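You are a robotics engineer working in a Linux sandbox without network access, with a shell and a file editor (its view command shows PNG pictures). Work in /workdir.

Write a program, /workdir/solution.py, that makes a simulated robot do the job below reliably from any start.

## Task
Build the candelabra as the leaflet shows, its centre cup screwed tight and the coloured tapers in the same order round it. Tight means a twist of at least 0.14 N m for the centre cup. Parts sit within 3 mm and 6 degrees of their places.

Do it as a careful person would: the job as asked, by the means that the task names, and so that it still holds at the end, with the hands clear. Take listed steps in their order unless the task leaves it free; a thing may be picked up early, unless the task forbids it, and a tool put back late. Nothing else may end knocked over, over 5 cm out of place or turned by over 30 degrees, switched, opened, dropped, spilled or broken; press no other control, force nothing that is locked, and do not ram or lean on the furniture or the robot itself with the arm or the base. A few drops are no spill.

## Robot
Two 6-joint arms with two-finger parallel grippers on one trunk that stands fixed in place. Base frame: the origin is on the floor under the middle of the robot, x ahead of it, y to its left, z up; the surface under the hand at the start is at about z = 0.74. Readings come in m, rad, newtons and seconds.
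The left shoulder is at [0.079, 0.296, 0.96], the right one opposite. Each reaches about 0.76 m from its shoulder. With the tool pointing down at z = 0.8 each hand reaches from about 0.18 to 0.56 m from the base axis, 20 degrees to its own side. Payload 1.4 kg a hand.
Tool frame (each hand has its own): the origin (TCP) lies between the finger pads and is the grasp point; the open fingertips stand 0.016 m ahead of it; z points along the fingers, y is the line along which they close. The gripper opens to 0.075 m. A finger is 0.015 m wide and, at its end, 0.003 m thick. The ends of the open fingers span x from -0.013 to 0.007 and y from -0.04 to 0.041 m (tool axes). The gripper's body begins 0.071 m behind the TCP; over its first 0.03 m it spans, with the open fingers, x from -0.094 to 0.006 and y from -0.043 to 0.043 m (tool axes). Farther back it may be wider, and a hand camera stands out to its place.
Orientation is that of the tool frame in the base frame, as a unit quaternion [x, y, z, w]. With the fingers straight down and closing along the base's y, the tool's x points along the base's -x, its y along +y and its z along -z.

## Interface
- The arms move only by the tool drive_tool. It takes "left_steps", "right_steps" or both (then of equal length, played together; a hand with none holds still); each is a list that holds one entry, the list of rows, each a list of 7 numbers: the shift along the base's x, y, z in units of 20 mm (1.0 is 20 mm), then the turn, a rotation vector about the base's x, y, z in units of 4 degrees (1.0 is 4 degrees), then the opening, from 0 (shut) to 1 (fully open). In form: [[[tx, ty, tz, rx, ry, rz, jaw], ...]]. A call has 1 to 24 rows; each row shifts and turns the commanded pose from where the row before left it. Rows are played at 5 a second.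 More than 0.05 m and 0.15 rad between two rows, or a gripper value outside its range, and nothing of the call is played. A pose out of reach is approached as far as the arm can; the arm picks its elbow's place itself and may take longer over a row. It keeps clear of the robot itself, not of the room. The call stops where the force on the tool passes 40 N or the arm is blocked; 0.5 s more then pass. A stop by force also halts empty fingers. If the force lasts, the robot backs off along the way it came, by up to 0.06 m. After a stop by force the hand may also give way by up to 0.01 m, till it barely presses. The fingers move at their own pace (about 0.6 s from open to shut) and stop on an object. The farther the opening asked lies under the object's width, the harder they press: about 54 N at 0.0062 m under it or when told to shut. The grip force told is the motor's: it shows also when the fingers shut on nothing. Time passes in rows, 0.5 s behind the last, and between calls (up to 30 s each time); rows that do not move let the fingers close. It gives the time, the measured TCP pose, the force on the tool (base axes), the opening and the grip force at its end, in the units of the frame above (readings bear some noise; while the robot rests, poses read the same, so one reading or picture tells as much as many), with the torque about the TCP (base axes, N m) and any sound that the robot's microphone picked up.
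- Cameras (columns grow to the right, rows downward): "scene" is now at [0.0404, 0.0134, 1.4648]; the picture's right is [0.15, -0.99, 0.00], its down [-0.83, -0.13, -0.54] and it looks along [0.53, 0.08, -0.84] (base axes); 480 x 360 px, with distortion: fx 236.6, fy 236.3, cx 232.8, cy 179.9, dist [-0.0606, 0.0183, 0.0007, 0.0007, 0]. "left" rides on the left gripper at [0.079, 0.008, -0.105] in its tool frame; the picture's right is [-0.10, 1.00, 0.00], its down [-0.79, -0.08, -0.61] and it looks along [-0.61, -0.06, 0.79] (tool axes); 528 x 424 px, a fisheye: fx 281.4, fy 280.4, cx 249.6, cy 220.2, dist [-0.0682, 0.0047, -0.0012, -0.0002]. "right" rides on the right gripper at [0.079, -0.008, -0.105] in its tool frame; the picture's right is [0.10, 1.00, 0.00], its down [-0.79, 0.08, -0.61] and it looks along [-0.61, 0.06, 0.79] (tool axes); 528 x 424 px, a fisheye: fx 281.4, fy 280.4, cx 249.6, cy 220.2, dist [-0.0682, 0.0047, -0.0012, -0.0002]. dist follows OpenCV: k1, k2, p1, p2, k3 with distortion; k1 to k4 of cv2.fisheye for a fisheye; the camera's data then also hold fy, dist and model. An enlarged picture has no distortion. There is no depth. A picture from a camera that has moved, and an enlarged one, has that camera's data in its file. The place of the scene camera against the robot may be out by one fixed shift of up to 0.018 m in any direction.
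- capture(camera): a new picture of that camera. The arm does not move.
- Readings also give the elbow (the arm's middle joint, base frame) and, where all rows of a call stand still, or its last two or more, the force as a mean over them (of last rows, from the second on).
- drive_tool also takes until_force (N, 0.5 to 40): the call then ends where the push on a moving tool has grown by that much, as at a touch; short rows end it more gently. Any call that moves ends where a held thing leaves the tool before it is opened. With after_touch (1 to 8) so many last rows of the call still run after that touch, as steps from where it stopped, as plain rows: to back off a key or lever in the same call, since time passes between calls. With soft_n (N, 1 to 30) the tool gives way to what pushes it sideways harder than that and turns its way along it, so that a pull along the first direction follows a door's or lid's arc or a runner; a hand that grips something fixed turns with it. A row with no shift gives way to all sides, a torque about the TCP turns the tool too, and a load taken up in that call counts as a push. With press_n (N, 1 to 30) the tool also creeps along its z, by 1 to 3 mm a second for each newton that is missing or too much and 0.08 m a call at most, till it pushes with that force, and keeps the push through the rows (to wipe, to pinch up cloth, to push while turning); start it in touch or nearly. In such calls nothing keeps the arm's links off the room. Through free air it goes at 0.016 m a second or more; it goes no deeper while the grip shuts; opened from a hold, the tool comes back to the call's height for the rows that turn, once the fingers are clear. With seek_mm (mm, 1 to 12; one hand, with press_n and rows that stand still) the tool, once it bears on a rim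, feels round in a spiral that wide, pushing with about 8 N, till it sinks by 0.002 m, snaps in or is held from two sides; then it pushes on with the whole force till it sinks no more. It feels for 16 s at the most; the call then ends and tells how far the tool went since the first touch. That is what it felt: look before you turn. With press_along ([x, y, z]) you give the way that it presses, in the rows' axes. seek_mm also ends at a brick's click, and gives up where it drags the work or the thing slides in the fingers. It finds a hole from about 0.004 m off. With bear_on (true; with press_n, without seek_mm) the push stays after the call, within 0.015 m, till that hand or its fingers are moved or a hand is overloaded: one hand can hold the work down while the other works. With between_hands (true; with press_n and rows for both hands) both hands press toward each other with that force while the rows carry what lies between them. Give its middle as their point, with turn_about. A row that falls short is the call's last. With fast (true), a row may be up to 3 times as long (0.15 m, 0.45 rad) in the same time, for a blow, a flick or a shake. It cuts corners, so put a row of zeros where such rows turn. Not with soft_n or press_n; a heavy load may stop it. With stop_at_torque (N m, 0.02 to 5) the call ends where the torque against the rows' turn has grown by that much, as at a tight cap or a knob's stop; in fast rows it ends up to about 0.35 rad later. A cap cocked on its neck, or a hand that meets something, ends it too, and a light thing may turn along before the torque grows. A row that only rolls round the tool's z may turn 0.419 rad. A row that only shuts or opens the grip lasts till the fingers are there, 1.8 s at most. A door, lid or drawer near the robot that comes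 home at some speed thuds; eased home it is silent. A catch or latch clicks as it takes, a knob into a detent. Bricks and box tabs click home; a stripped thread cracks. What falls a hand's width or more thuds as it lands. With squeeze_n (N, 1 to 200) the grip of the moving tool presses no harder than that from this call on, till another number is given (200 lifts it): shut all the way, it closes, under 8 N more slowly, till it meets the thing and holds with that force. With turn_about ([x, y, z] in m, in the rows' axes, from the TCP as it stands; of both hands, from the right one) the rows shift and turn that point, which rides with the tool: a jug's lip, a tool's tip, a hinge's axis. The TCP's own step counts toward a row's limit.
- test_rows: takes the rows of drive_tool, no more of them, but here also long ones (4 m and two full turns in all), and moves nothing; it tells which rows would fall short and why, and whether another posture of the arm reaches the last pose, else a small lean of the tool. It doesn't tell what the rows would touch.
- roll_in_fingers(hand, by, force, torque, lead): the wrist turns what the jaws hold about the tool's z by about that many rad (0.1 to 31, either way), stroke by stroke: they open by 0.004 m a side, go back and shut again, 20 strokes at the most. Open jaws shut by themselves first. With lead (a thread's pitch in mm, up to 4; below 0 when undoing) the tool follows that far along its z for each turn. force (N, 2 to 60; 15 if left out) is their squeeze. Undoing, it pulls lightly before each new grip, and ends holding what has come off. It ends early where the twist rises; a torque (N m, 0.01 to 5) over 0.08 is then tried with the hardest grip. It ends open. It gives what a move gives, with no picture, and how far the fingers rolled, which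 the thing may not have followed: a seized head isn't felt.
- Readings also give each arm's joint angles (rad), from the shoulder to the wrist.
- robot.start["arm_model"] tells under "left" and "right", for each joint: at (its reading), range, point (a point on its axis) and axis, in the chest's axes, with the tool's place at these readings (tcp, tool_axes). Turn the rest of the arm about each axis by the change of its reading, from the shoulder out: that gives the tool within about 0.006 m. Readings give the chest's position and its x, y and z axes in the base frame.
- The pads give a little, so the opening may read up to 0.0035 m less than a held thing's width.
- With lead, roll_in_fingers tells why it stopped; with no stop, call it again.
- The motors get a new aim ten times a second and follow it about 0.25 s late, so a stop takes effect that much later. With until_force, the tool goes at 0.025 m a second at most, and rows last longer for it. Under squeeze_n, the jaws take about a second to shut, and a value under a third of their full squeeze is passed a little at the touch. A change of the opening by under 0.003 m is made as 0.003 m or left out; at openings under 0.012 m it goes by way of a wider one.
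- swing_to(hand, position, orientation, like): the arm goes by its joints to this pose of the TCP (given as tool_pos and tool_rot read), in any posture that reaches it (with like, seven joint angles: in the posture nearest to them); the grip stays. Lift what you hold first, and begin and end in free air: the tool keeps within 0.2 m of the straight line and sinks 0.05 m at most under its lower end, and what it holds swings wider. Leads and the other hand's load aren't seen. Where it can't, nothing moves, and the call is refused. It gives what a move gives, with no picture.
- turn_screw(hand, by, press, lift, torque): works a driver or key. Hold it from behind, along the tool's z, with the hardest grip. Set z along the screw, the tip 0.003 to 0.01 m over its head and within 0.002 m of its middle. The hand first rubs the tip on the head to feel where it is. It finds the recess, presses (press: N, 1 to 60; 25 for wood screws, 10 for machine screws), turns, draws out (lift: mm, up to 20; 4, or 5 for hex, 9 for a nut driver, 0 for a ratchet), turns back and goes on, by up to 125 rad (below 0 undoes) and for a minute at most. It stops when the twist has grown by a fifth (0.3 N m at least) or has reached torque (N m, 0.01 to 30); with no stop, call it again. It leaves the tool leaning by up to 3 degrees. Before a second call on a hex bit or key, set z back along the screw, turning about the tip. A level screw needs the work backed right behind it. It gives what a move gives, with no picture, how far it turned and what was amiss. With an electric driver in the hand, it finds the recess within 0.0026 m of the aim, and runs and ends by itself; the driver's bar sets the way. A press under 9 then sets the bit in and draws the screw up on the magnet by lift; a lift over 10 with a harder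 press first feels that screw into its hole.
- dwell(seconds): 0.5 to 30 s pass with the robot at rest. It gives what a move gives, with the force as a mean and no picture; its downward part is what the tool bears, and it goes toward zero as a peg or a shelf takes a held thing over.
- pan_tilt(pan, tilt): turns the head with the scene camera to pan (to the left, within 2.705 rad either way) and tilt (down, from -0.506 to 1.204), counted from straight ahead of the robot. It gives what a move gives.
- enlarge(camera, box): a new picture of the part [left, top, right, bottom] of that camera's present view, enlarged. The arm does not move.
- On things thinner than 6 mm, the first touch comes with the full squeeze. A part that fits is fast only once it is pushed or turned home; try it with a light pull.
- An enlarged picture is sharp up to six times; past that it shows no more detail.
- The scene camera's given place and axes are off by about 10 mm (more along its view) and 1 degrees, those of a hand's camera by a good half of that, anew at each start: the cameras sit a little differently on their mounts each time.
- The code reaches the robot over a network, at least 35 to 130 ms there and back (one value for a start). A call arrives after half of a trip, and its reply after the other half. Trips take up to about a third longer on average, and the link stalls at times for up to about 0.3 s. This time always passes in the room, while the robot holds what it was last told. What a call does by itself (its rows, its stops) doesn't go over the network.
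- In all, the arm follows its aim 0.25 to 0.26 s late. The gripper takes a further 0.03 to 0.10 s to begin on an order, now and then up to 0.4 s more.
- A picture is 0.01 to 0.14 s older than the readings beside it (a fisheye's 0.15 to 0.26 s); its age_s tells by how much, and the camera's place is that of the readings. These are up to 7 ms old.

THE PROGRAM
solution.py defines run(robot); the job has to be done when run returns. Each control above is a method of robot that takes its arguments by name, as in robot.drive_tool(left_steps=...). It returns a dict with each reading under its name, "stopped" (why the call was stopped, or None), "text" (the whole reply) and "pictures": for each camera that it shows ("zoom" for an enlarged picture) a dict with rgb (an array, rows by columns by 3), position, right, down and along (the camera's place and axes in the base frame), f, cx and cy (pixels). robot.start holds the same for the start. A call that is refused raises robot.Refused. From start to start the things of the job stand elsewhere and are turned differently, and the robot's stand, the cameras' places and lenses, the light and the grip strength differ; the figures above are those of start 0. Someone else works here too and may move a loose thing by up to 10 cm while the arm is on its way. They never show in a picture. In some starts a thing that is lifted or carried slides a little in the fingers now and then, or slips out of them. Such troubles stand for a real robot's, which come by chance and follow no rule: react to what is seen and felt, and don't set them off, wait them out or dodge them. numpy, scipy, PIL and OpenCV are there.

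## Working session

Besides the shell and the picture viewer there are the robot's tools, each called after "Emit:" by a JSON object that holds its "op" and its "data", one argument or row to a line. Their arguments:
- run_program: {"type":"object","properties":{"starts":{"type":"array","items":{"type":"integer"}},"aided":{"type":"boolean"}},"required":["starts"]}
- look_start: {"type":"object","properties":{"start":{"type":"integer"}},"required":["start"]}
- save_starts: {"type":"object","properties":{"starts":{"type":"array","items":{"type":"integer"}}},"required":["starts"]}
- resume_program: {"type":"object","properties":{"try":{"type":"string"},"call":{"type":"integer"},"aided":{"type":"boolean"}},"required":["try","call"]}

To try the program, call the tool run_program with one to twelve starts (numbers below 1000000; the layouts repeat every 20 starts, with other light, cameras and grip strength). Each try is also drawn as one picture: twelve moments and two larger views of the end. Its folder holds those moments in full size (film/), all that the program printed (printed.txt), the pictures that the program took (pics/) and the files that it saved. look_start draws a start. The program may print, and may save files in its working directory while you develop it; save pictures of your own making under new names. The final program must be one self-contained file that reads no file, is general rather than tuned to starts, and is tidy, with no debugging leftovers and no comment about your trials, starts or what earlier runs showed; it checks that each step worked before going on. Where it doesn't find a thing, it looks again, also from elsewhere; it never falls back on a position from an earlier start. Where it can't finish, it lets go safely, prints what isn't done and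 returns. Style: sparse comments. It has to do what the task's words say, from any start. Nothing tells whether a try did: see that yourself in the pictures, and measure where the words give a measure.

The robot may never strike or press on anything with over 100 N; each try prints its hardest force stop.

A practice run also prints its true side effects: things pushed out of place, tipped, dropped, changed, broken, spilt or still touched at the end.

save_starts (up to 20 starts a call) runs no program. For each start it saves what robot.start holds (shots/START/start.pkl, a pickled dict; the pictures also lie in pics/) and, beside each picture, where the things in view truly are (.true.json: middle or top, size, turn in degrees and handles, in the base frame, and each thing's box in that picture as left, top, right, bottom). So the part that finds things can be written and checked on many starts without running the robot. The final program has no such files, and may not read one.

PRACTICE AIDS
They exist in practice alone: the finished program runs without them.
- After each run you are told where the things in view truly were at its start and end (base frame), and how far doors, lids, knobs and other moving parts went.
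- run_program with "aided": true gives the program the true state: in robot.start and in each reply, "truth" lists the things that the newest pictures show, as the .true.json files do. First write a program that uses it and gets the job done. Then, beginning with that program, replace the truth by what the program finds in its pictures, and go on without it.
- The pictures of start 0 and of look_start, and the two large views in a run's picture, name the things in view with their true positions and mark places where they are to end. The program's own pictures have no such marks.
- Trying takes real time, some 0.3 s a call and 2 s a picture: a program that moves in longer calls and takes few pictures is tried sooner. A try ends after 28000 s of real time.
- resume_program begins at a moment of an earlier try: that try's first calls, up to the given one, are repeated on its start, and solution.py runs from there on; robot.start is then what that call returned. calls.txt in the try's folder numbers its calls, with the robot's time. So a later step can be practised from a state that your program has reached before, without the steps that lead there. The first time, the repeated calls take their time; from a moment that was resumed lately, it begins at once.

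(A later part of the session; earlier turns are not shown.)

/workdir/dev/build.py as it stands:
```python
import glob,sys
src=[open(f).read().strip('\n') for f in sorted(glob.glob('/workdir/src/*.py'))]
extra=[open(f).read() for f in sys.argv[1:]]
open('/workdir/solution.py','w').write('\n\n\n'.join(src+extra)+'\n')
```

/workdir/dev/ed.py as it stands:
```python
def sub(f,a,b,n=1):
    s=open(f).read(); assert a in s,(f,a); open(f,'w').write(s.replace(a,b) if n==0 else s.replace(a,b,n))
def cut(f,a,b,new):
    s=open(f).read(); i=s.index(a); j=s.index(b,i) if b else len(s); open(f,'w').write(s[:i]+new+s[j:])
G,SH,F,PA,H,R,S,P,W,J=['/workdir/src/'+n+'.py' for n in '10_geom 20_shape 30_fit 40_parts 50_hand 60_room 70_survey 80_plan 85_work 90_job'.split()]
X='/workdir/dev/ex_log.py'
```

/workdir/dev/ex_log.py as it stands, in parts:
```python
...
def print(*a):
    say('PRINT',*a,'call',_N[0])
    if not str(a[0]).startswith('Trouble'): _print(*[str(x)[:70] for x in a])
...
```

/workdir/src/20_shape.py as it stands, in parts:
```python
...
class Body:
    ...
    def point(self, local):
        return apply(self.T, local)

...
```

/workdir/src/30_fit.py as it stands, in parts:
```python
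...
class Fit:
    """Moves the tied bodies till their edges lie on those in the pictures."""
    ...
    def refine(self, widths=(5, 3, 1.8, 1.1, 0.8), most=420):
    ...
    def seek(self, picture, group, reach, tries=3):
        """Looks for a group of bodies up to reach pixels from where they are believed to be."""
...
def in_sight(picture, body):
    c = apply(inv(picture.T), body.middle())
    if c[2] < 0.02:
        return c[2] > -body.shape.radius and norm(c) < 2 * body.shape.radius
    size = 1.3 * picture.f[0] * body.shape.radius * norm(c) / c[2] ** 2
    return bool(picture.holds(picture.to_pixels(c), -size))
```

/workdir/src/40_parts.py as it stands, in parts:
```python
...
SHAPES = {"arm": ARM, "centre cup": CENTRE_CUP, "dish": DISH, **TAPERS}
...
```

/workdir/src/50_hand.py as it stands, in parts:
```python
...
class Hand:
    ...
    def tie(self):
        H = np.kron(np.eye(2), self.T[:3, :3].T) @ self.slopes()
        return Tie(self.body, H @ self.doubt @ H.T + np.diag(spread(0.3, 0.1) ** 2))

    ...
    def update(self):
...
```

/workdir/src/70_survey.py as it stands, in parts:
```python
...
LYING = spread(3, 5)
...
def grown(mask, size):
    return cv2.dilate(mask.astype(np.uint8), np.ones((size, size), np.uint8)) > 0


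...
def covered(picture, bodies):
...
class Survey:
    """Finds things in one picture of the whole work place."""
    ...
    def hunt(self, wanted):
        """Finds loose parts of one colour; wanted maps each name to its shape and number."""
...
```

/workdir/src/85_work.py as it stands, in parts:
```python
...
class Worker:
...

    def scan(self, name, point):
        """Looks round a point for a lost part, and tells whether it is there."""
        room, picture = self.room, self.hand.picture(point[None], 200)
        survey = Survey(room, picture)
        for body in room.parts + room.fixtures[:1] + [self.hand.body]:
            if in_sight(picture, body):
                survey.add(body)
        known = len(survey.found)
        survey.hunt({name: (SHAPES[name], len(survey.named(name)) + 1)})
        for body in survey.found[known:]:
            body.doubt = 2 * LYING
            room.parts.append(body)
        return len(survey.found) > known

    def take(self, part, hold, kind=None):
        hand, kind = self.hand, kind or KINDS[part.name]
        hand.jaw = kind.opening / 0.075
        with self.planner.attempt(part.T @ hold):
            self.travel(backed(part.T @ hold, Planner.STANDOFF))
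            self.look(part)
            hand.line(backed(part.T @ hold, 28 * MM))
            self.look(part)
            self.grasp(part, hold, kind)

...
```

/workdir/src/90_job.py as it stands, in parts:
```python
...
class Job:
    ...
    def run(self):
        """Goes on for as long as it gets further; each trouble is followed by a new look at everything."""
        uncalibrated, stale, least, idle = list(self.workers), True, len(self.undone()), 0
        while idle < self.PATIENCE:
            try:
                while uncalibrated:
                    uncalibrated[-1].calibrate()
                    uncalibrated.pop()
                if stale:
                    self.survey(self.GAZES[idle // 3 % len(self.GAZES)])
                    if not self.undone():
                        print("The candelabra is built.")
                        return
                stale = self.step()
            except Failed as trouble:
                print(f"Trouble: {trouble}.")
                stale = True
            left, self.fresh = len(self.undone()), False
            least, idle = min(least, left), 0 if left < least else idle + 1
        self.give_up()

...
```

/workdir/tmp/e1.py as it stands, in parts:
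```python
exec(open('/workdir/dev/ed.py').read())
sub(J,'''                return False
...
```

```bash
cd /workdir; cat src/50_hand.py
```

```text
# ---------------------------------------------------------------- arms

class Chain:
    """The six moving joints of an arm; all methods take one posture or a stack of them."""

    REST = np.array([0, 0, 90, 90, 90, 0]) * DEG

    def __init__(self, model, chest):
        self.moving = [i for i, (low, high) in enumerate(model["range"]) if high > low]
        self.low, self.high = np.array(model["range"])[self.moving].T
        self.zero = np.array(model["at"])[self.moving]
        self.points = apply(chest, np.array(model["point"])[self.moving])
        self.axes = unit(np.array(model["axis"])[self.moving]) @ chest[:3, :3].T
        self.tool = chest @ pose(Rotation.from_matrix(np.array(model["tool_axes"]).T).as_matrix(), model["tcp"])
        self.tool, self.points, self.axes = self.links(self.REST)
        self.zero = self.REST
        self.base = self.points[0] * (1, 1, 0)
        self.wrist = np.r_[self.points[5, :2], self.points[4, 2]]

    def links(self, q):
        """The tool's pose, and a point and the axis of each joint."""
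        angles = (np.asarray(q) - self.zero)[..., None, None]
        T, points, axes = np.broadcast_to(np.eye(4), angles.shape[:-3] + (4, 4)), [], []
        for i, (point, axis) in enumerate(zip(self.points, self.axes)):
            points.append(T[..., :3, :3] @ point + T[..., :3, 3])
            axes.append(T[..., :3, :3] @ axis)
            twist = np.zeros((4, 4))
            twist[:3] = np.c_[skew(axis), np.cross(point, axis)]
            angle = angles[..., i, :, :]
            T = T @ (np.eye(4) + np.sin(angle) * twist + (1 - np.cos(angle)) * (twist @ twist))
        return T @ self.tool, np.stack(points, -2), np.stack(axes, -2)

    def place(self, q):
        return self.links(q)[0]

    def jacobian(self, q):
        T, points, axes = self.links(q)
        return np.c_[np.cross(axes, T[:3, 3] - points), axes].T

    def solve(self, T):
        """The joint angles for a pose, and how much room they leave (negative: out of reach)."""
        T = T @ inv(self.tool)
        wrist = T[..., :3, :3] @ self.wrist + T[..., :3, 3] - self.base
        swing = np.arctan2(wrist[..., 1], wrist[..., 0])
        cos, sin = np.cos(swing)[..., None], np.sin(swing)[..., None]
        out, across = cos * T[..., 0, :3] + sin * T[..., 1, :3], cos * T[..., 1, :3] - sin * T[..., 0, :3]
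        pitch = np.arctan2(out[..., 2], T[..., 2, 2])
        lean, roll = -np.arcsin(np.clip(across[..., 2], -1, 1)), np.arctan2(across[..., 0], across[..., 1])
        shoulder, elbow, knuckle, centre = (np.vstack([self.points[1:4], self.wrist]) - self.base) @ (1, 0, 1j)
        span = np.hypot(wrist[..., 0], wrist[..., 1]) + 1j * wrist[..., 2] - shoulder
        span = span - (centre - knuckle) * np.exp(-1j * pitch)
        upper, fore = elbow - shoulder, knuckle - elbow
        cosine = (abs(span) ** 2 - abs(upper) ** 2 - abs(fore) ** 2) / (2 * abs(upper) * abs(fore))
        bend = np.arccos(np.clip(cosine, -1, 1))
        second = np.angle(fore / upper) + bend
        first = -np.angle(span / (upper + fore * np.exp(-1j * second)))
        q = self.REST + np.stack([swing * self.axes[0, 2], first, second, wrap(pitch - first - second),
                                  lean * self.axes[4, 0], roll * self.axes[5, 2]], -1)
        room = np.minimum(q - self.low, self.high - q).min(-1)
        return q, np.minimum(np.minimum(room, (0.93 - cosine) * 1.5), 1.25 - abs(lean))

    def loads(self, q):
        """The torque that the arm's own weight puts on each joint."""
        T, points, axes = self.links(q)
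        masses = [(1.3, 1, (points[..., 1, :] + points[..., 2, :]) / 2),
                  (1.0, 2, (points[..., 2, :] + points[..., 3, :]) / 2), (0.4, 3, points[..., 4, :]),
                  (0.9, 5, T[..., :3, :3] @ (-0.035, 0, -0.12) + T[..., :3, 3])]
        torque = 0
        for mass, last, centre in masses:
            moment = np.cross(centre[..., None, :] - points, -9.81 * mass * UP)
            torque = torque + (moment * axes).sum(-1) * (np.arange(6) <= last)
        return torque


class Link:
    """The calls to the robot, and its newest readings."""

    def __init__(self, robot):
        self.robot, self.readings = robot, dict(robot.start)
        self.gains = {camera: colour_gain(data["rgb"]) for camera, data in robot.start["pictures"].items()}

    def call(self, name, **arguments):
        try:
            reply = getattr(self.robot, name)(**arguments)
        except self.robot.Refused as refusal:
            raise Failed(f"{name} was refused: {refusal}") from None
        self.readings.update(reply)
        return reply

    def enlarge(self, camera, box):
        data = self.call("enlarge", camera=camera, box=[int(round(v)) for v in box])["pictures"]["zoom"]
        return {**data, "rgb": np.clip(data["rgb"] * self.gains[camera], 0, 255).astype(np.uint8)}

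    def close_up(self, camera, view, points, margin, least, most):
        """An enlarged picture's data that shows the points, or at least the first; view is the whole picture."""
        pixels = view.project(points)
        whole = np.array([view.width, view.height], float)
        low, high = np.clip(pixels.min(0) - margin, 0, whole), np.clip(pixels.max(0) + margin, 0, whole)
        size = whole * np.clip(((high - low) / whole).max(), least, most)
        corner = np.clip((low + high - size) / 2, pixels[0] - 0.8 * size, pixels[0] - 0.2 * size)
        corner = np.clip(corner, 0, whole - size)
        return self.enlarge(camera, np.r_[corner, corner + size])


class Hand:
    """One arm and its gripper. Poses are where the hand truly is, as far as pictures have told."""

    # The error's terms: joint offsets, give per unit of load, a shift of the base, a passing remainder.
    USUAL = np.zeros(21)
    DOUBT = np.r_[np.full(6, 0.02), 0, 0.004, 0.006, 0.03, 0.03, 0.03, np.full(3, 8 * MM), spread(2, 0.5)]
    PLAY = np.array([3.3, 10, 8, 6, 6.5, 6]) * 1e-3
    JOINT_SETS = np.array(list(itertools.product((0, 1), repeat=6)))

    def __init__(self, link, side):
        self.link, self.side = link, side
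        start = link.readings
        chest = pose(Rotation.from_matrix(np.array(start["chest axes"]).T).as_matrix(), start["chest position"])
        self.chain = Chain(start["arm_model"][side], chest)
        self.error, self.doubt = self.USUAL.copy(), np.diag(self.DOUBT ** 2)
        self.play, self.lag = self.PLAY.copy(), np.zeros(6)
        self.body, self.held, self.jaw = Body(side, None, np.eye(4)), None, 1.0
        self.q = self.joints()
        self.update()
        data = start["pictures"][side]
        self.view = Picture(data, self.body, inv(self.chain.place(self.q)) @ Picture.stated_pose(data))

    def reading(self, name):
        return self.link.readings[f"{self.side}_{name}"]

    @property
    def T(self):
        return self.body.T

    @property
    def width(self):
        return self.reading("gripper_width")

    def joints(self):
        """The joint readings, made finer by those of the tool's pose."""
        q = np.array(self.reading("joint angles"))[self.chain.moving]
        read = pose(Rotation.from_quat(self.reading("tool_rot")).as_matrix(), self.reading("tool_pos"))
        weight = np.repeat([5e3, 1e3], 3)
        A = np.vstack([self.chain.jacobian(q) * weight[:, None], 1.6e3 * np.eye(6)])
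        return q + np.linalg.lstsq(A, np.r_[between(self.chain.place(q), read) * weight, np.zeros(6)], rcond=None)[0]

    def bent_by(self, q):
        return self.error[:6] + self.error[6:12] * self.chain.loads(q)

    def place(self, q):
        T = self.chain.place(q + self.bent_by(q))
        T[..., :3, :3] = rot(self.error[18:]) @ T[..., :3, :3]
        T[..., :3, 3] += self.error[12:15] + self.error[15:18]
        return T

    def solve(self, T):
        T = np.array(T)
        T[..., :3, :3] = rot(-self.error[18:]) @ T[..., :3, :3]
        T[..., :3, 3] -= self.error[12:15] + self.error[15:18]
        true, _ = self.chain.solve(T)
        q = true - self.bent_by(true - self.bent_by(true))
        return q, np.minimum(self.chain.solve(T)[1], self.chain.solve(self.chain.place(q))[1])

    def slopes(self):
        J = self.chain.jacobian(self.q + self.bent_by(self.q))
        return np.c_[J, J * self.chain.loads(self.q), np.eye(6, 3), np.eye(6)]

    def tie(self):
        H = np.kron(np.eye(2), self.T[:3, :3].T) @ self.slopes()
        return Tie(self.body, H @ self.doubt @ H.T + np.diag(spread(0.3, 0.1) ** 2))

    def learn(self, covariance):
        """Takes up the pose that a fit has given the hand's body."""
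        seen, H = self.T.copy(), self.slopes()
        expected = H @ self.doubt @ H.T
        gain = self.doubt @ H.T @ np.linalg.inv(expected)
        for _ in range(3):
            self.error += gain @ between(self.place(self.q), seen)
        self.doubt += gain @ (covariance - expected) @ gain.T
        if self.held:
            self.held.seat = inv(seen) @ self.held.T
        self.update()

    def update(self):
        q = self.joints()
        kept = np.r_[np.ones(15), np.full(6, math.exp(-0.01 - norm(q - self.q) / 0.8))]
        self.q, self.error = q, self.error * kept
        self.doubt = self.doubt * np.outer(kept, kept) + np.diag((1 - kept ** 2) * self.DOUBT ** 2)
        self.body.T, self.body.shape = self.place(q), gripper_shape(round(self.width / MM * 2) / 2)
        if self.held:
            self.held.T = self.T @ self.held.seat

    def picture(self, points, margin):
        data = self.link.close_up(self.side, self.view, points, margin, 0.4, 0.6)
        return Picture(data, self.body, self.view.mount)

    def calibrate(self):
        """Finds how the camera sits on the hand, by a picture of the open fingers."""
        picture = self.picture(self.body.point(np.vstack([finger_sections(75, s)[:4, 0] for s in (-1, 1)])), 45)
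        camera = picture.carrier = Body("camera", None, self.T.copy())
        fit = Fit([picture], [self.body], [Tie(camera, spread(5, 0.45))])
        results = []
        for camera.T in [backed(self.T, by * MM) for by in (-8, 0, 8)]:
            fit.seek(picture, [self.body], 60).refine((4, 3, 2, 1.2, 1))
            results.append((fit.match, picture.T))
        match, T = max(results, key=lambda result: result[0])
        if match > 0.62:
            self.view.mount = inv(self.T) @ T
        return match > 0.62

    def send(self, aims, still=0, **options):
        """Commands the motors through a list of postures, one row each."""
        start, before = self.q + self.lag, self.q
        poses = self.chain.place(np.vstack([start] + list(aims) + [aims[-1]] * still))
        scale = np.repeat([20 * MM, 4 * DEG], 3)
        rows = [[float(v) for v in between(a, b) / scale] + [self.jaw] for a, b in zip(poses, poses[1:])]
        for i in range(0, len(rows), 24):
            reply = self.link.call("drive_tool", **{f"{self.side}_steps": [rows[i:i + 24]]}, **options)
            self.update()
            self.lag = aims[min(i + 24, len(aims)) - 1] - self.q
            if reply["stopped"] or "out of reach" in reply["text"] and abs(self.lag).max() > 0.05:
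                self.lag = np.zeros(6)
                if not reply["stopped"]:
                    self.ease_off()
                raise Stopped(f"the {self.side} arm was stopped: {reply['stopped'] or 'out of reach'}")
        return self.q - before

    def ease_off(self):
        """Takes back a command that has run far ahead of the arm."""
        position = np.array(self.reading("tool_pos")) + 6 * MM * UP
        self.link.call("swing_to", hand=self.side, position=position.tolist(), orientation=list(self.reading("tool_rot")),
                       like=list(self.reading("joint angles")))
        self.update()

    def follow(self, path, step=0.035, free=True, still=0, **options):
        """Moves through the postures, commanding each joint ahead by what its friction takes."""
        path = np.vstack([self.q, path])
        fine = np.vstack([np.linspace(a, b, 12, endpoint=False) for a, b in zip(path, path[1:])] + [path[-1]])
        poses = self.chain.place(fine)
        moves = np.array([between(a, b) for a, b in zip(poses, poses[1:])]).reshape(-1, 2, 3)
        rows = np.r_[0, np.cumsum((np.linalg.norm(moves, axis=2) / (step, min(4 * step, 0.115))).max(1))]
        at = np.linspace(0, rows[-1], max(1, math.ceil(rows[-1])) + 1)
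        postures = np.array([np.interp(at, rows, joint) for joint in fine.T]).T
        lag, anchor, aims = self.lag, self.q, []
        for q in postures[1:]:
            moving = abs(q - anchor) > 1e-3
            lag, anchor = np.where(moving, np.sign(q - anchor) * self.play, lag), np.where(moving, q, anchor)
            aims.append(q + lag)
        turning = lag * self.lag < -0.8 * self.play ** 2
        moved = self.send(aims, still, **options)
        if free:
            beyond = np.clip(np.sign(lag) * self.lag - self.play, -8e-3, 8e-3) * turning * (norm(moved) < 0.1)
            self.play = np.clip(self.play + 0.12 * beyond, 0.4 * self.PLAY, 2 * self.PLAY)
            slid = (np.sign(lag) * moved > 8e-4) | (abs(postures - self.q).max(0) > 0.03)
            self.lag = np.where(slid, np.sign(lag) * self.play, np.clip(self.lag, 5e-4 - self.play, self.play - 5e-4))

    def through(self, poses, step=0.015, free=True, **options):
        q, room = self.solve(poses)
        if room.min() < -0.04:
            raise Failed(f"the {self.side} hand can't reach there")
        self.follow(np.clip(q, self.chain.low + 0.015, self.chain.high - 0.015), step, free, 1, **options)

    def line(self, goal, step=0.015, free=True):
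        """Moves the hand straight to a pose."""
        way = between(self.T, goal)
        count = int(max(norm(way[:3]) / 0.015, norm(way[3:]) / 0.1)) + 1
        self.through([nudged(self.T, way * share) for share in np.linspace(0, 1, count + 1)[1:]], step, free)

    def misfit(self, goal, point):
        return np.r_[apply(goal, point) - self.body.point(point), between(self.T, goal)[3:]]

    def nudge(self, goal, point, slack, free=True):
        """A short move toward a pose, by the joints that promise to land best: one that turns back lands worse."""
        J = self.chain.jacobian(self.q + self.bent_by(self.q))
        J[:3] -= skew(self.T[:3, :3] @ point) @ J[3:]
        A, wanted = J / slack[:, None] * self.JOINT_SETS[:, None], self.misfit(goal, point) / slack
        worth = np.linalg.norm(A, axis=1)
        normal = A.transpose(0, 2, 1) @ A + np.eye(6) * (0.002 * worth[:, None] ** 2 + 1)
        steps = np.linalg.solve(normal, (wanted @ A)[..., None])[..., 0]
        scatter = np.where(np.sign(steps) * self.lag > 0.6 * self.play, 8e-4, 0.35 * self.play) + 0.04 * abs(steps)
        cost = (((A @ steps[..., None])[..., 0] - wanted) ** 2 + (scatter * worth) ** 2).sum(1)
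        step = steps[1 + cost[1:].argmin()]
        self.follow([self.q + np.where(abs(step) > 4e-4, np.sign(step) * np.maximum(abs(step), 1.1e-3), 0)], 0.005, free, 1)

    def settle(self, goal, point, slack, tries=6):
        """Moves to a pose, and corrects till a point that rides on the hand is in place within the slack."""
        if norm(self.misfit(goal, point)[:3]) > 7 * MM:
            self.line(goal, 0.01)
        for done in range(tries):
            misfit = self.misfit(goal, point)
            if np.linalg.norm((misfit / slack).reshape(2, 3), axis=1).max() < 1:
                break
            if done and norm(misfit[:3]) > 9 * MM:
                raise Failed(f"something is in the way of the {self.side} hand")
            self.nudge(goal, point, slack)

    def relax(self):
        """Takes back whatever the motors are commanded beyond where they are."""
        self.send([self.q + np.clip(self.lag, -0.3 * self.play, 0.3 * self.play)])

    def open_to(self, width, squeeze=None):
        self.jaw = float(np.clip(width / 0.075, 0, 1))
        options = {"squeeze_n": squeeze} if squeeze else {}
        self.send([self.q + self.lag], **options)
        if width:
            self.lag = np.clip(self.lag, -self.play, self.play)
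```

```bash
cd /workdir; cat tmp/svtest.out | tail -15; python3 - <<'E'
exec(open('dev/ed.py').read())
cut(W,'    def scan(self','    def take(self','''    def scan(self, name, point):
        """Looks round a point for a lost part, and tells whether it is there."""
        room, hand = self.room, self.hand
        picture = hand.picture(point[None], 200)
        known = [body for body in room.boards + room.parts if in_sight(picture, body)]
        Fit([picture], known, [hand.tie()], [hand.body]).seek(picture, known, 50, 4).refine((3, 2), 200)
        survey = Survey(room, picture)
        survey.table &= ~grown(covered(picture, [b for b in known if b in room.parts] + room.fixtures[:1] + [hand.body]), 13)
        survey.hunt({name: (SHAPES[name], 1)})
        hand.update()
        for body in survey.found:
            body.doubt = 2 * LYING
            room.parts.append(body)
        return bool(survey.found)

''')
E
grep -n "class Failed\|class Stopped" -A3 src/*.py; cat src/80_plan.py
```

```text
src/10_geom.py:23:class Failed(Exception):
src/10_geom.py-24-    """A step did not work."""
src/10_geom.py-25-
src/10_geom.py-26-
src/10_geom.py:27:class Stopped(Failed):
src/10_geom.py-28-    """The robot ended a move early."""
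src/10_geom.py-29-
src/10_geom.py-30-
# ---------------------------------------------------------------- choosing holds and ways

PAD = np.array([-0.5, 0, 10]) * MM
SPINS = np.array([pose(rot(a * DEG * UP)) for a in range(0, 360, 15)])


class Kind:
    """How a sort of part is held and put in; holds are hand poses in the part's frame, by lean and by spin."""

    def __init__(self, shape, axis, heights, leans, width, opening, squeeze, entry=0.0, tip=0.0, rest=0.0):
        self.shape, self.axis, self.tip, self.rest = shape, axis * MM * EX, tip * MM * UP, rest * MM
        self.width, self.opening, self.squeeze, self.entry = width * MM, opening * MM, squeeze, entry * MM
        self.round, self.skin = axis == 0, skin(shape.pieces, 9 * MM)
        self.fingers = gripper_skin(opening)
        turns = [(z, tool_axes(0, lean * DEG)) for z in heights for lean in leans]
        rows = np.array([pose(R, z * MM * UP - R @ PAD) for z, R in turns])
        self.holds = pose(None, self.axis) @ SPINS @ rows[:, None]
        self.merit = np.ones(self.holds.shape[:2]) * (0.8 + 0.2 * np.cos(np.arccos(-rows[:, 2:3, 2]) - 0.4) ** 2)

    def fits(self, width):
        return -5 * MM < width - self.width < 2.5 * MM


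CUP_GRIP = 9.2
ARM_KIND = Kind(ARM, ARM_LENGTH, [ARM_CUP_TOP - CUP_GRIP], range(-40, 101, 10), 27.5, 46, 200, TENON, -TENON)
# Held across, an arm swivels between the pads when it is pressed in.
ARM_KIND.merit *= 0.55 + 0.45 * abs(ARM_KIND.holds[..., 0, 1])
FLANGE_KIND = Kind(ARM, ARM_LENGTH, [ARM_CUP_TOP - CUP_WALL - 1.8], range(0, 131, 10), 36.8, 54, 200)
CUP_KIND = Kind(CENTRE_CUP, 0, [CENTRE_CUP_TOP - CUP_GRIP], range(-45, 106, 15), 27.5, 48, 200, 10, rest=THREAD)
DISH_KIND = Kind(DISH, 0, [10.5], range(-30, 61, 15), 55, 73, 25, CUP_WALL)
TAPER_KIND = Kind(TAPERS["white"], 0, [55, 75], range(-30, 106, 15), 20, 42, 25, CUP_DEPTH)
FOOT_KIND = Kind(FOOT, 0, [76], range(0, 61, 15), 64.2, 75, 200)
KINDS = {"arm": ARM_KIND, "centre cup": CUP_KIND, "dish": DISH_KIND, "foot": FOOT_KIND, **dict.fromkeys(WAX, TAPER_KIND)}


class Place:
    """Where a part belongs, on the part of another place."""

    def __init__(self, name, base=None, seat=None):
        self.name, self.base, self.seat, self.part = name, base, seat, None

    @property
    def on(self):
        return self.base.part

    @property
    def T(self):
        return self.on.T @ self.seat


class Planner:
    """Rates holds by reach and by clearance, from 0 (not possible) to 1, and finds ways between them."""

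    STANDOFF, RISE, HOVER = 70 * MM, 35 * MM, 25 * MM

    def __init__(self, room):
        self.room, self.random, self.spoilt = room, np.random.default_rng(0), []

    @contextlib.contextmanager
    def attempt(self, T):
        """Hand poses in which a step has failed are avoided later."""
        self.spoilt.append(T)
        yield
        self.spoilt.pop()

    def obstacles(self, *but):
        room = self.room
        return [b for b in room.parts + room.boards + room.fixtures + [room.trunk] if b not in but]

    def ease(self, hand, kind, stages, but):
        P, stages = stages[0], np.stack(stages, -3)
        score = np.clip((hand.solve(stages)[1].min(-1) - 0.03) / 0.3, 0, 1) ** 0.5
        for T in self.spoilt:
            alike = (P[..., :3, :3] * T[:3, :3]).sum((-1, -2)) > 1 + 2 * math.cos(20 * DEG)
            score[alike & (np.linalg.norm(P[..., :3, 3] - T[:3, 3], axis=-1) < 20 * MM)] *= 0.3
        good = score > 0
        if good.any():
            things, ground = self.room.gaps(stages[good], kind.fingers, self.obstacles(*but), 16 * MM)
            gap = np.minimum(things, 4 * ground + 2 * MM).reshape(-1, stages.shape[-3]).min(1)
            score[good] *= np.clip((gap - 2.5 * MM) / (13.5 * MM), 0, 1) ** 0.7
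        return score

    def to_take(self, hand, part, kind=None):
        kind = kind or KINDS[part.name]
        P = part.T @ kind.holds
        stages = [P, backed(P, self.STANDOFF / 2), backed(P, self.STANDOFF), shifted(P, self.RISE * UP)]
        return self.ease(hand, kind, stages, [part])

    def to_put(self, hand, part, T, holds, kind=None):
        kind = kind or KINDS[part.name]
        P = T @ holds
        stages = [P, shifted(P, (kind.entry + self.HOVER) * UP), backed(P, self.STANDOFF / 2), backed(P, self.STANDOFF * 0.8)]
        return self.ease(hand, kind, stages, [part])

    def in_view(self, hand, kind):
        """How well the camera of a hand sees the leading end of what it holds, for each hold."""
        around = np.array([(0, 0, 0), (0, 0, -8), (0, 0, 20), (-12, 0, 0), (-25, 0, 0), (0, 15, 0), (0, -15, 0)]) * MM
        ends = kind.tip + around * (not kind.round)
        points = (np.linalg.inv(kind.holds) @ np.c_[ends, np.ones(len(ends))].T)[..., :3, :].swapaxes(-1, -2)
        pixels = hand.view.to_pixels(apply(inv(hand.view.mount), points))
        rays = (points - hand.view.mount[:3, 3]).reshape(-1, 3)
        hidden = gripper_shape(round(kind.width / MM)).depth(hand.view.mount[:3, 3], unit(rays)) < np.linalg.norm(rays, axis=1)
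        clear = ~hidden.reshape(pixels.shape[:-1]) * (0.5 * hand.view.holds(pixels, 25) + 0.5 * hand.view.holds(pixels, 60))
        steep = unit((kind.holds @ hand.view.mount)[..., :3, 3] - kind.tip)[..., 2]
        return clear[..., 0] * clear.mean(-1) ** 3 * np.clip((steep - 0.05) / 0.35, 0.3 if kind.round else 0.05, 1)

    def moves(self, hand, parts, places):
        """For each part and place: the best score and its hold."""
        kind = KINDS[parts[0].name]
        merit = kind.merit * self.in_view(hand, kind)
        takes = [self.to_take(hand, part) for part in parts]
        puts = [self.to_put(hand, parts[0], place.T, kind.holds) * merit for place in places]
        scores, holds = np.zeros((len(parts), len(places))), {}
        for (i, take), (j, put) in itertools.product(enumerate(takes), enumerate(puts)):
            if places[j].name == parts[i].name:
                both = take * (put.max(1, keepdims=True) if kind.round else put)
                best = np.unravel_index(both.argmax(), both.shape)
                scores[i, j], holds[i, j] = both[best], kind.holds[best]
        return scores, holds

    def free_poses(self, hand, part):
        """Random poses in which a part could rest near a hand, on level ground and clear of other things."""
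        turns = attitudes(part.shape)
        for _ in range(1500):
            R = rot(self.random.uniform(0, 2 * math.pi) * UP) @ turns[self.random.integers(len(turns))]
            spot = hand.chain.base + self.random.uniform(0.24, 0.5) * heading(self.random.uniform(-1, 1))
            T = pose(R, spot - R @ part.shape.middle)
            points = apply(T, part.shape.hull)
            ground = np.r_[self.room.ground(points, 8 * MM), self.room.ground(points, -8 * MM)]
            T = shifted(T, (ground.max() - points[:, 2].min()) * UP)
            if np.ptp(ground) < MM and self.room.inside(spot) > part.shape.radius + 0.02:
                if self.room.gaps(T, [KINDS[part.name].skin], self.obstacles(part))[0][0] > 15 * MM:
                    yield T

    def new_rest(self, hand, part, kind, holds, merits, places):
        """Where to lay a part down so that it can be taken better: the score, the hold and the pose."""
        options = [(0, None, None)]
        for T in self.free_poses(hand, part):
            scores = merits * self.to_put(hand, part, T, holds, kind)
            if scores.max() > 0.1:
                options.append((scores.max(), holds[scores.argmax()], T))
            if len(options) > 40:
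                break
        if len(options) == 1 or not places:
            return max(options, key=lambda option: option[0])
        laid = [Body(part.name, part.shape, T) for _, _, T in options[1:]]
        before, part.T = part.T, shifted(part.T, UP)
        onward = self.moves(hand, laid, places)[0].max(1)
        part.T = before
        return max(((score * (after + 0.01), hold, T) for (score, hold, T), after in zip(options[1:], onward)), key=lambda o: o[0])

    def stroke(self, hand, cup):
        """The longest clockwise turn that a hand can give the cup: its angle and its first hold."""
        P = cup.T @ CUP_KIND.holds[3:6]
        good = self.ease(hand, CUP_KIND, [P, backed(P, 22 * MM)], [cup]) > 0.3
        runs = np.cumprod([np.roll(good, i, 1) for i in range(len(SPINS) - 4)], 0).sum(0)
        best = np.unravel_index((runs * np.array([[1], [0.9], [0.8]])).argmax(), runs.shape)
        return (runs[best] - 1) * 2 * math.pi / len(SPINS), CUP_KIND.holds[3:6][best]

    def lookout(self, hand, point):
        """A pose from which a hand's camera looks down on a point, past its fingers; None if there is none."""
        mount = hand.view.mount
        turns = np.array([tool_axes(yaw, lean) for yaw, lean in self.random.uniform((-3.1, -0.7), (3.1, 0.5), (150, 2))])
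        rays = turns @ unit(mount[:3, 2] - 0.4 * mount[:3, 1])
        poses = np.array([pose(R, point - 0.33 * ray - R @ mount[:3, 3]) for R, ray in zip(turns, rays)])
        q, room = hand.solve(poses)
        scores = -rays[:, 2] * (room > 0.1) * (self.clearance(hand, q)[0] > 30 * MM)
        return poses[scores.argmax()] if scores.max() > 0.5 else None

    def clearance(self, hand, postures):
        poses = hand.place(postures)
        groups = gripper_skin(round(max(hand.width / MM, 75 * hand.jaw)))
        if hand.held:
            groups = groups + [apply(hand.held.seat, KINDS[hand.held.name].skin)]
        return np.minimum(*self.room.gaps(poses, groups, self.obstacles(hand.held), 35 * MM)), poses[:, :3, 3]

    def detour(self, hand, ends):
        """A random posture somewhere above the way between two postures."""
        T = hand.place(ends[0] + np.clip(self.random.uniform(-0.6, 1.6), 0, 1) * (ends[1] - ends[0]))
        up, pull = self.random.uniform((0, -0.03), (0.2, 0.14))
        q = hand.solve(shifted(T, up * UP + pull * unit((hand.chain.base - T[:3, 3]) * (1, 1, 0))))[0]
        q += self.random.integers(2) * up * self.random.normal(0, (0.3, 0.6, 0.6, 2, 1.5, 1))
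        q = np.clip(q, hand.chain.low + 0.1, hand.chain.high - 0.1)
        return q if hand.chain.solve(hand.chain.place(q))[1] > 0.05 else self.detour(hand, ends)

    def route(self, hand, goal):
        """Postures that lead a hand to a pose, keeping well clear of things except near both ends."""
        last, room = hand.solve(goal)
        if room < -0.02:
            raise Failed(f"the {hand.side} hand can't reach there")
        ends = np.array([hand.q, last])
        end_gaps, end_points = self.clearance(hand, ends)

        def free_share(a, b):
            count = int(abs(b - a).max() / 0.025) + 1
            for first in range(0, count, 12):
                steps = np.arange(first, min(first + 12, count))
                gaps, points = self.clearance(hand, a + (b - a) * (steps[:, None] + 1) / count)
                away = np.linalg.norm(points[:, None] - end_points, axis=2)
                blocked = gaps < np.minimum((end_gaps - 2 * MM + 0.25 * care * away).min(1), (12 + 20 * care) * MM)
                if blocked.any():
                    return steps[blocked][0] / count
            return 1

        def grow(tree, q):
            path = min(tree, key=lambda path: norm((path[-1] - q) * (1, 1, 1, 0.7, 0.7, 0.3)))
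            share = free_share(path[-1], q)
            if share:
                tree.append(path + [q if share == 1 else path[-1] + 0.7 * share * (q - path[-1])])
            return share == 1

        trees = [[ends[0]]], [[ends[1]]]
        for i, care in enumerate(np.linspace(1, 0.3, 300) ** 2):
            if i:
                grow(trees[i % 2], self.detour(hand, ends))
            if grow(trees[1 - i % 2], trees[i % 2][-1][-1]):
                path = trees[0][-1] + trees[1][-1][-2::-1]
                path = np.vstack([np.linspace(a, b, 2, endpoint=False) for a, b in zip(path, path[1:])] + [last])
                kept = [0]
                while kept[-1] < len(path) - 1:
                    beyond = range(len(path) - 1, kept[-1] + 1, -1)
                    kept.append(next((k for k in beyond if free_share(path[kept[-1]], path[k]) == 1), kept[-1] + 1))
                return path[kept[1:]]
        raise Failed(f"no way was found for the {hand.side} hand")
```

```bash
cd /workdir; python3 - <<'E'
exec(open('dev/ed.py').read())
sub(J,'''            except Failed as trouble:
                print(f"Trouble: {trouble}.")
                stale = True''','''            except (Failed, np.linalg.LinAlgError, cv2.error) as trouble:
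                print(f"Trouble: {trouble}.")
                stale = True''')
E
sleep 100; cat tmp/svtest.out | tail -15 | cut -c1-250; python3 dev/build.py dev/ex_log.py
```

```text
(no output)
```

```bash
cd /workdir; sleep 45; cat tmp/svtest.out | tail -15 | cut -c1-250; pgrep -af svtest | head -3
```

```text
69 surveys
('014_start20', 0, 'lo') FAILED the boards are not in sight
('014_start23', 0, 'lo') FAILED the boards are not in sight
('016_start20', 0, 'lo') FAILED the boards are not in sight
('016_start21', 70) miss {'arm': 1} members 4/4 5s
('016_start22', 3) miss {'white': -1} members 12/12 15s
('016_start22', 7) miss {'white': -1} members 12/12 12s
('016_start23', 0, 'lo') FAILED the boards are not in sight
('016_start34', 4) miss {'arm': 1} members 0/0 5s
('016_start34', 8) miss {'arm': 1} members 4/4 5s
('016_start34', 12) miss {'arm': 1} members 4/4 5s
('016_start34', 0, 'hi') miss {'arm': 4} members 0/0 10s
('016_start34', 0, 'lo') miss {'arm': 1} members 0/0 7s
('016_start36', 0, 'lo') FAILED the foot is not in sight
```

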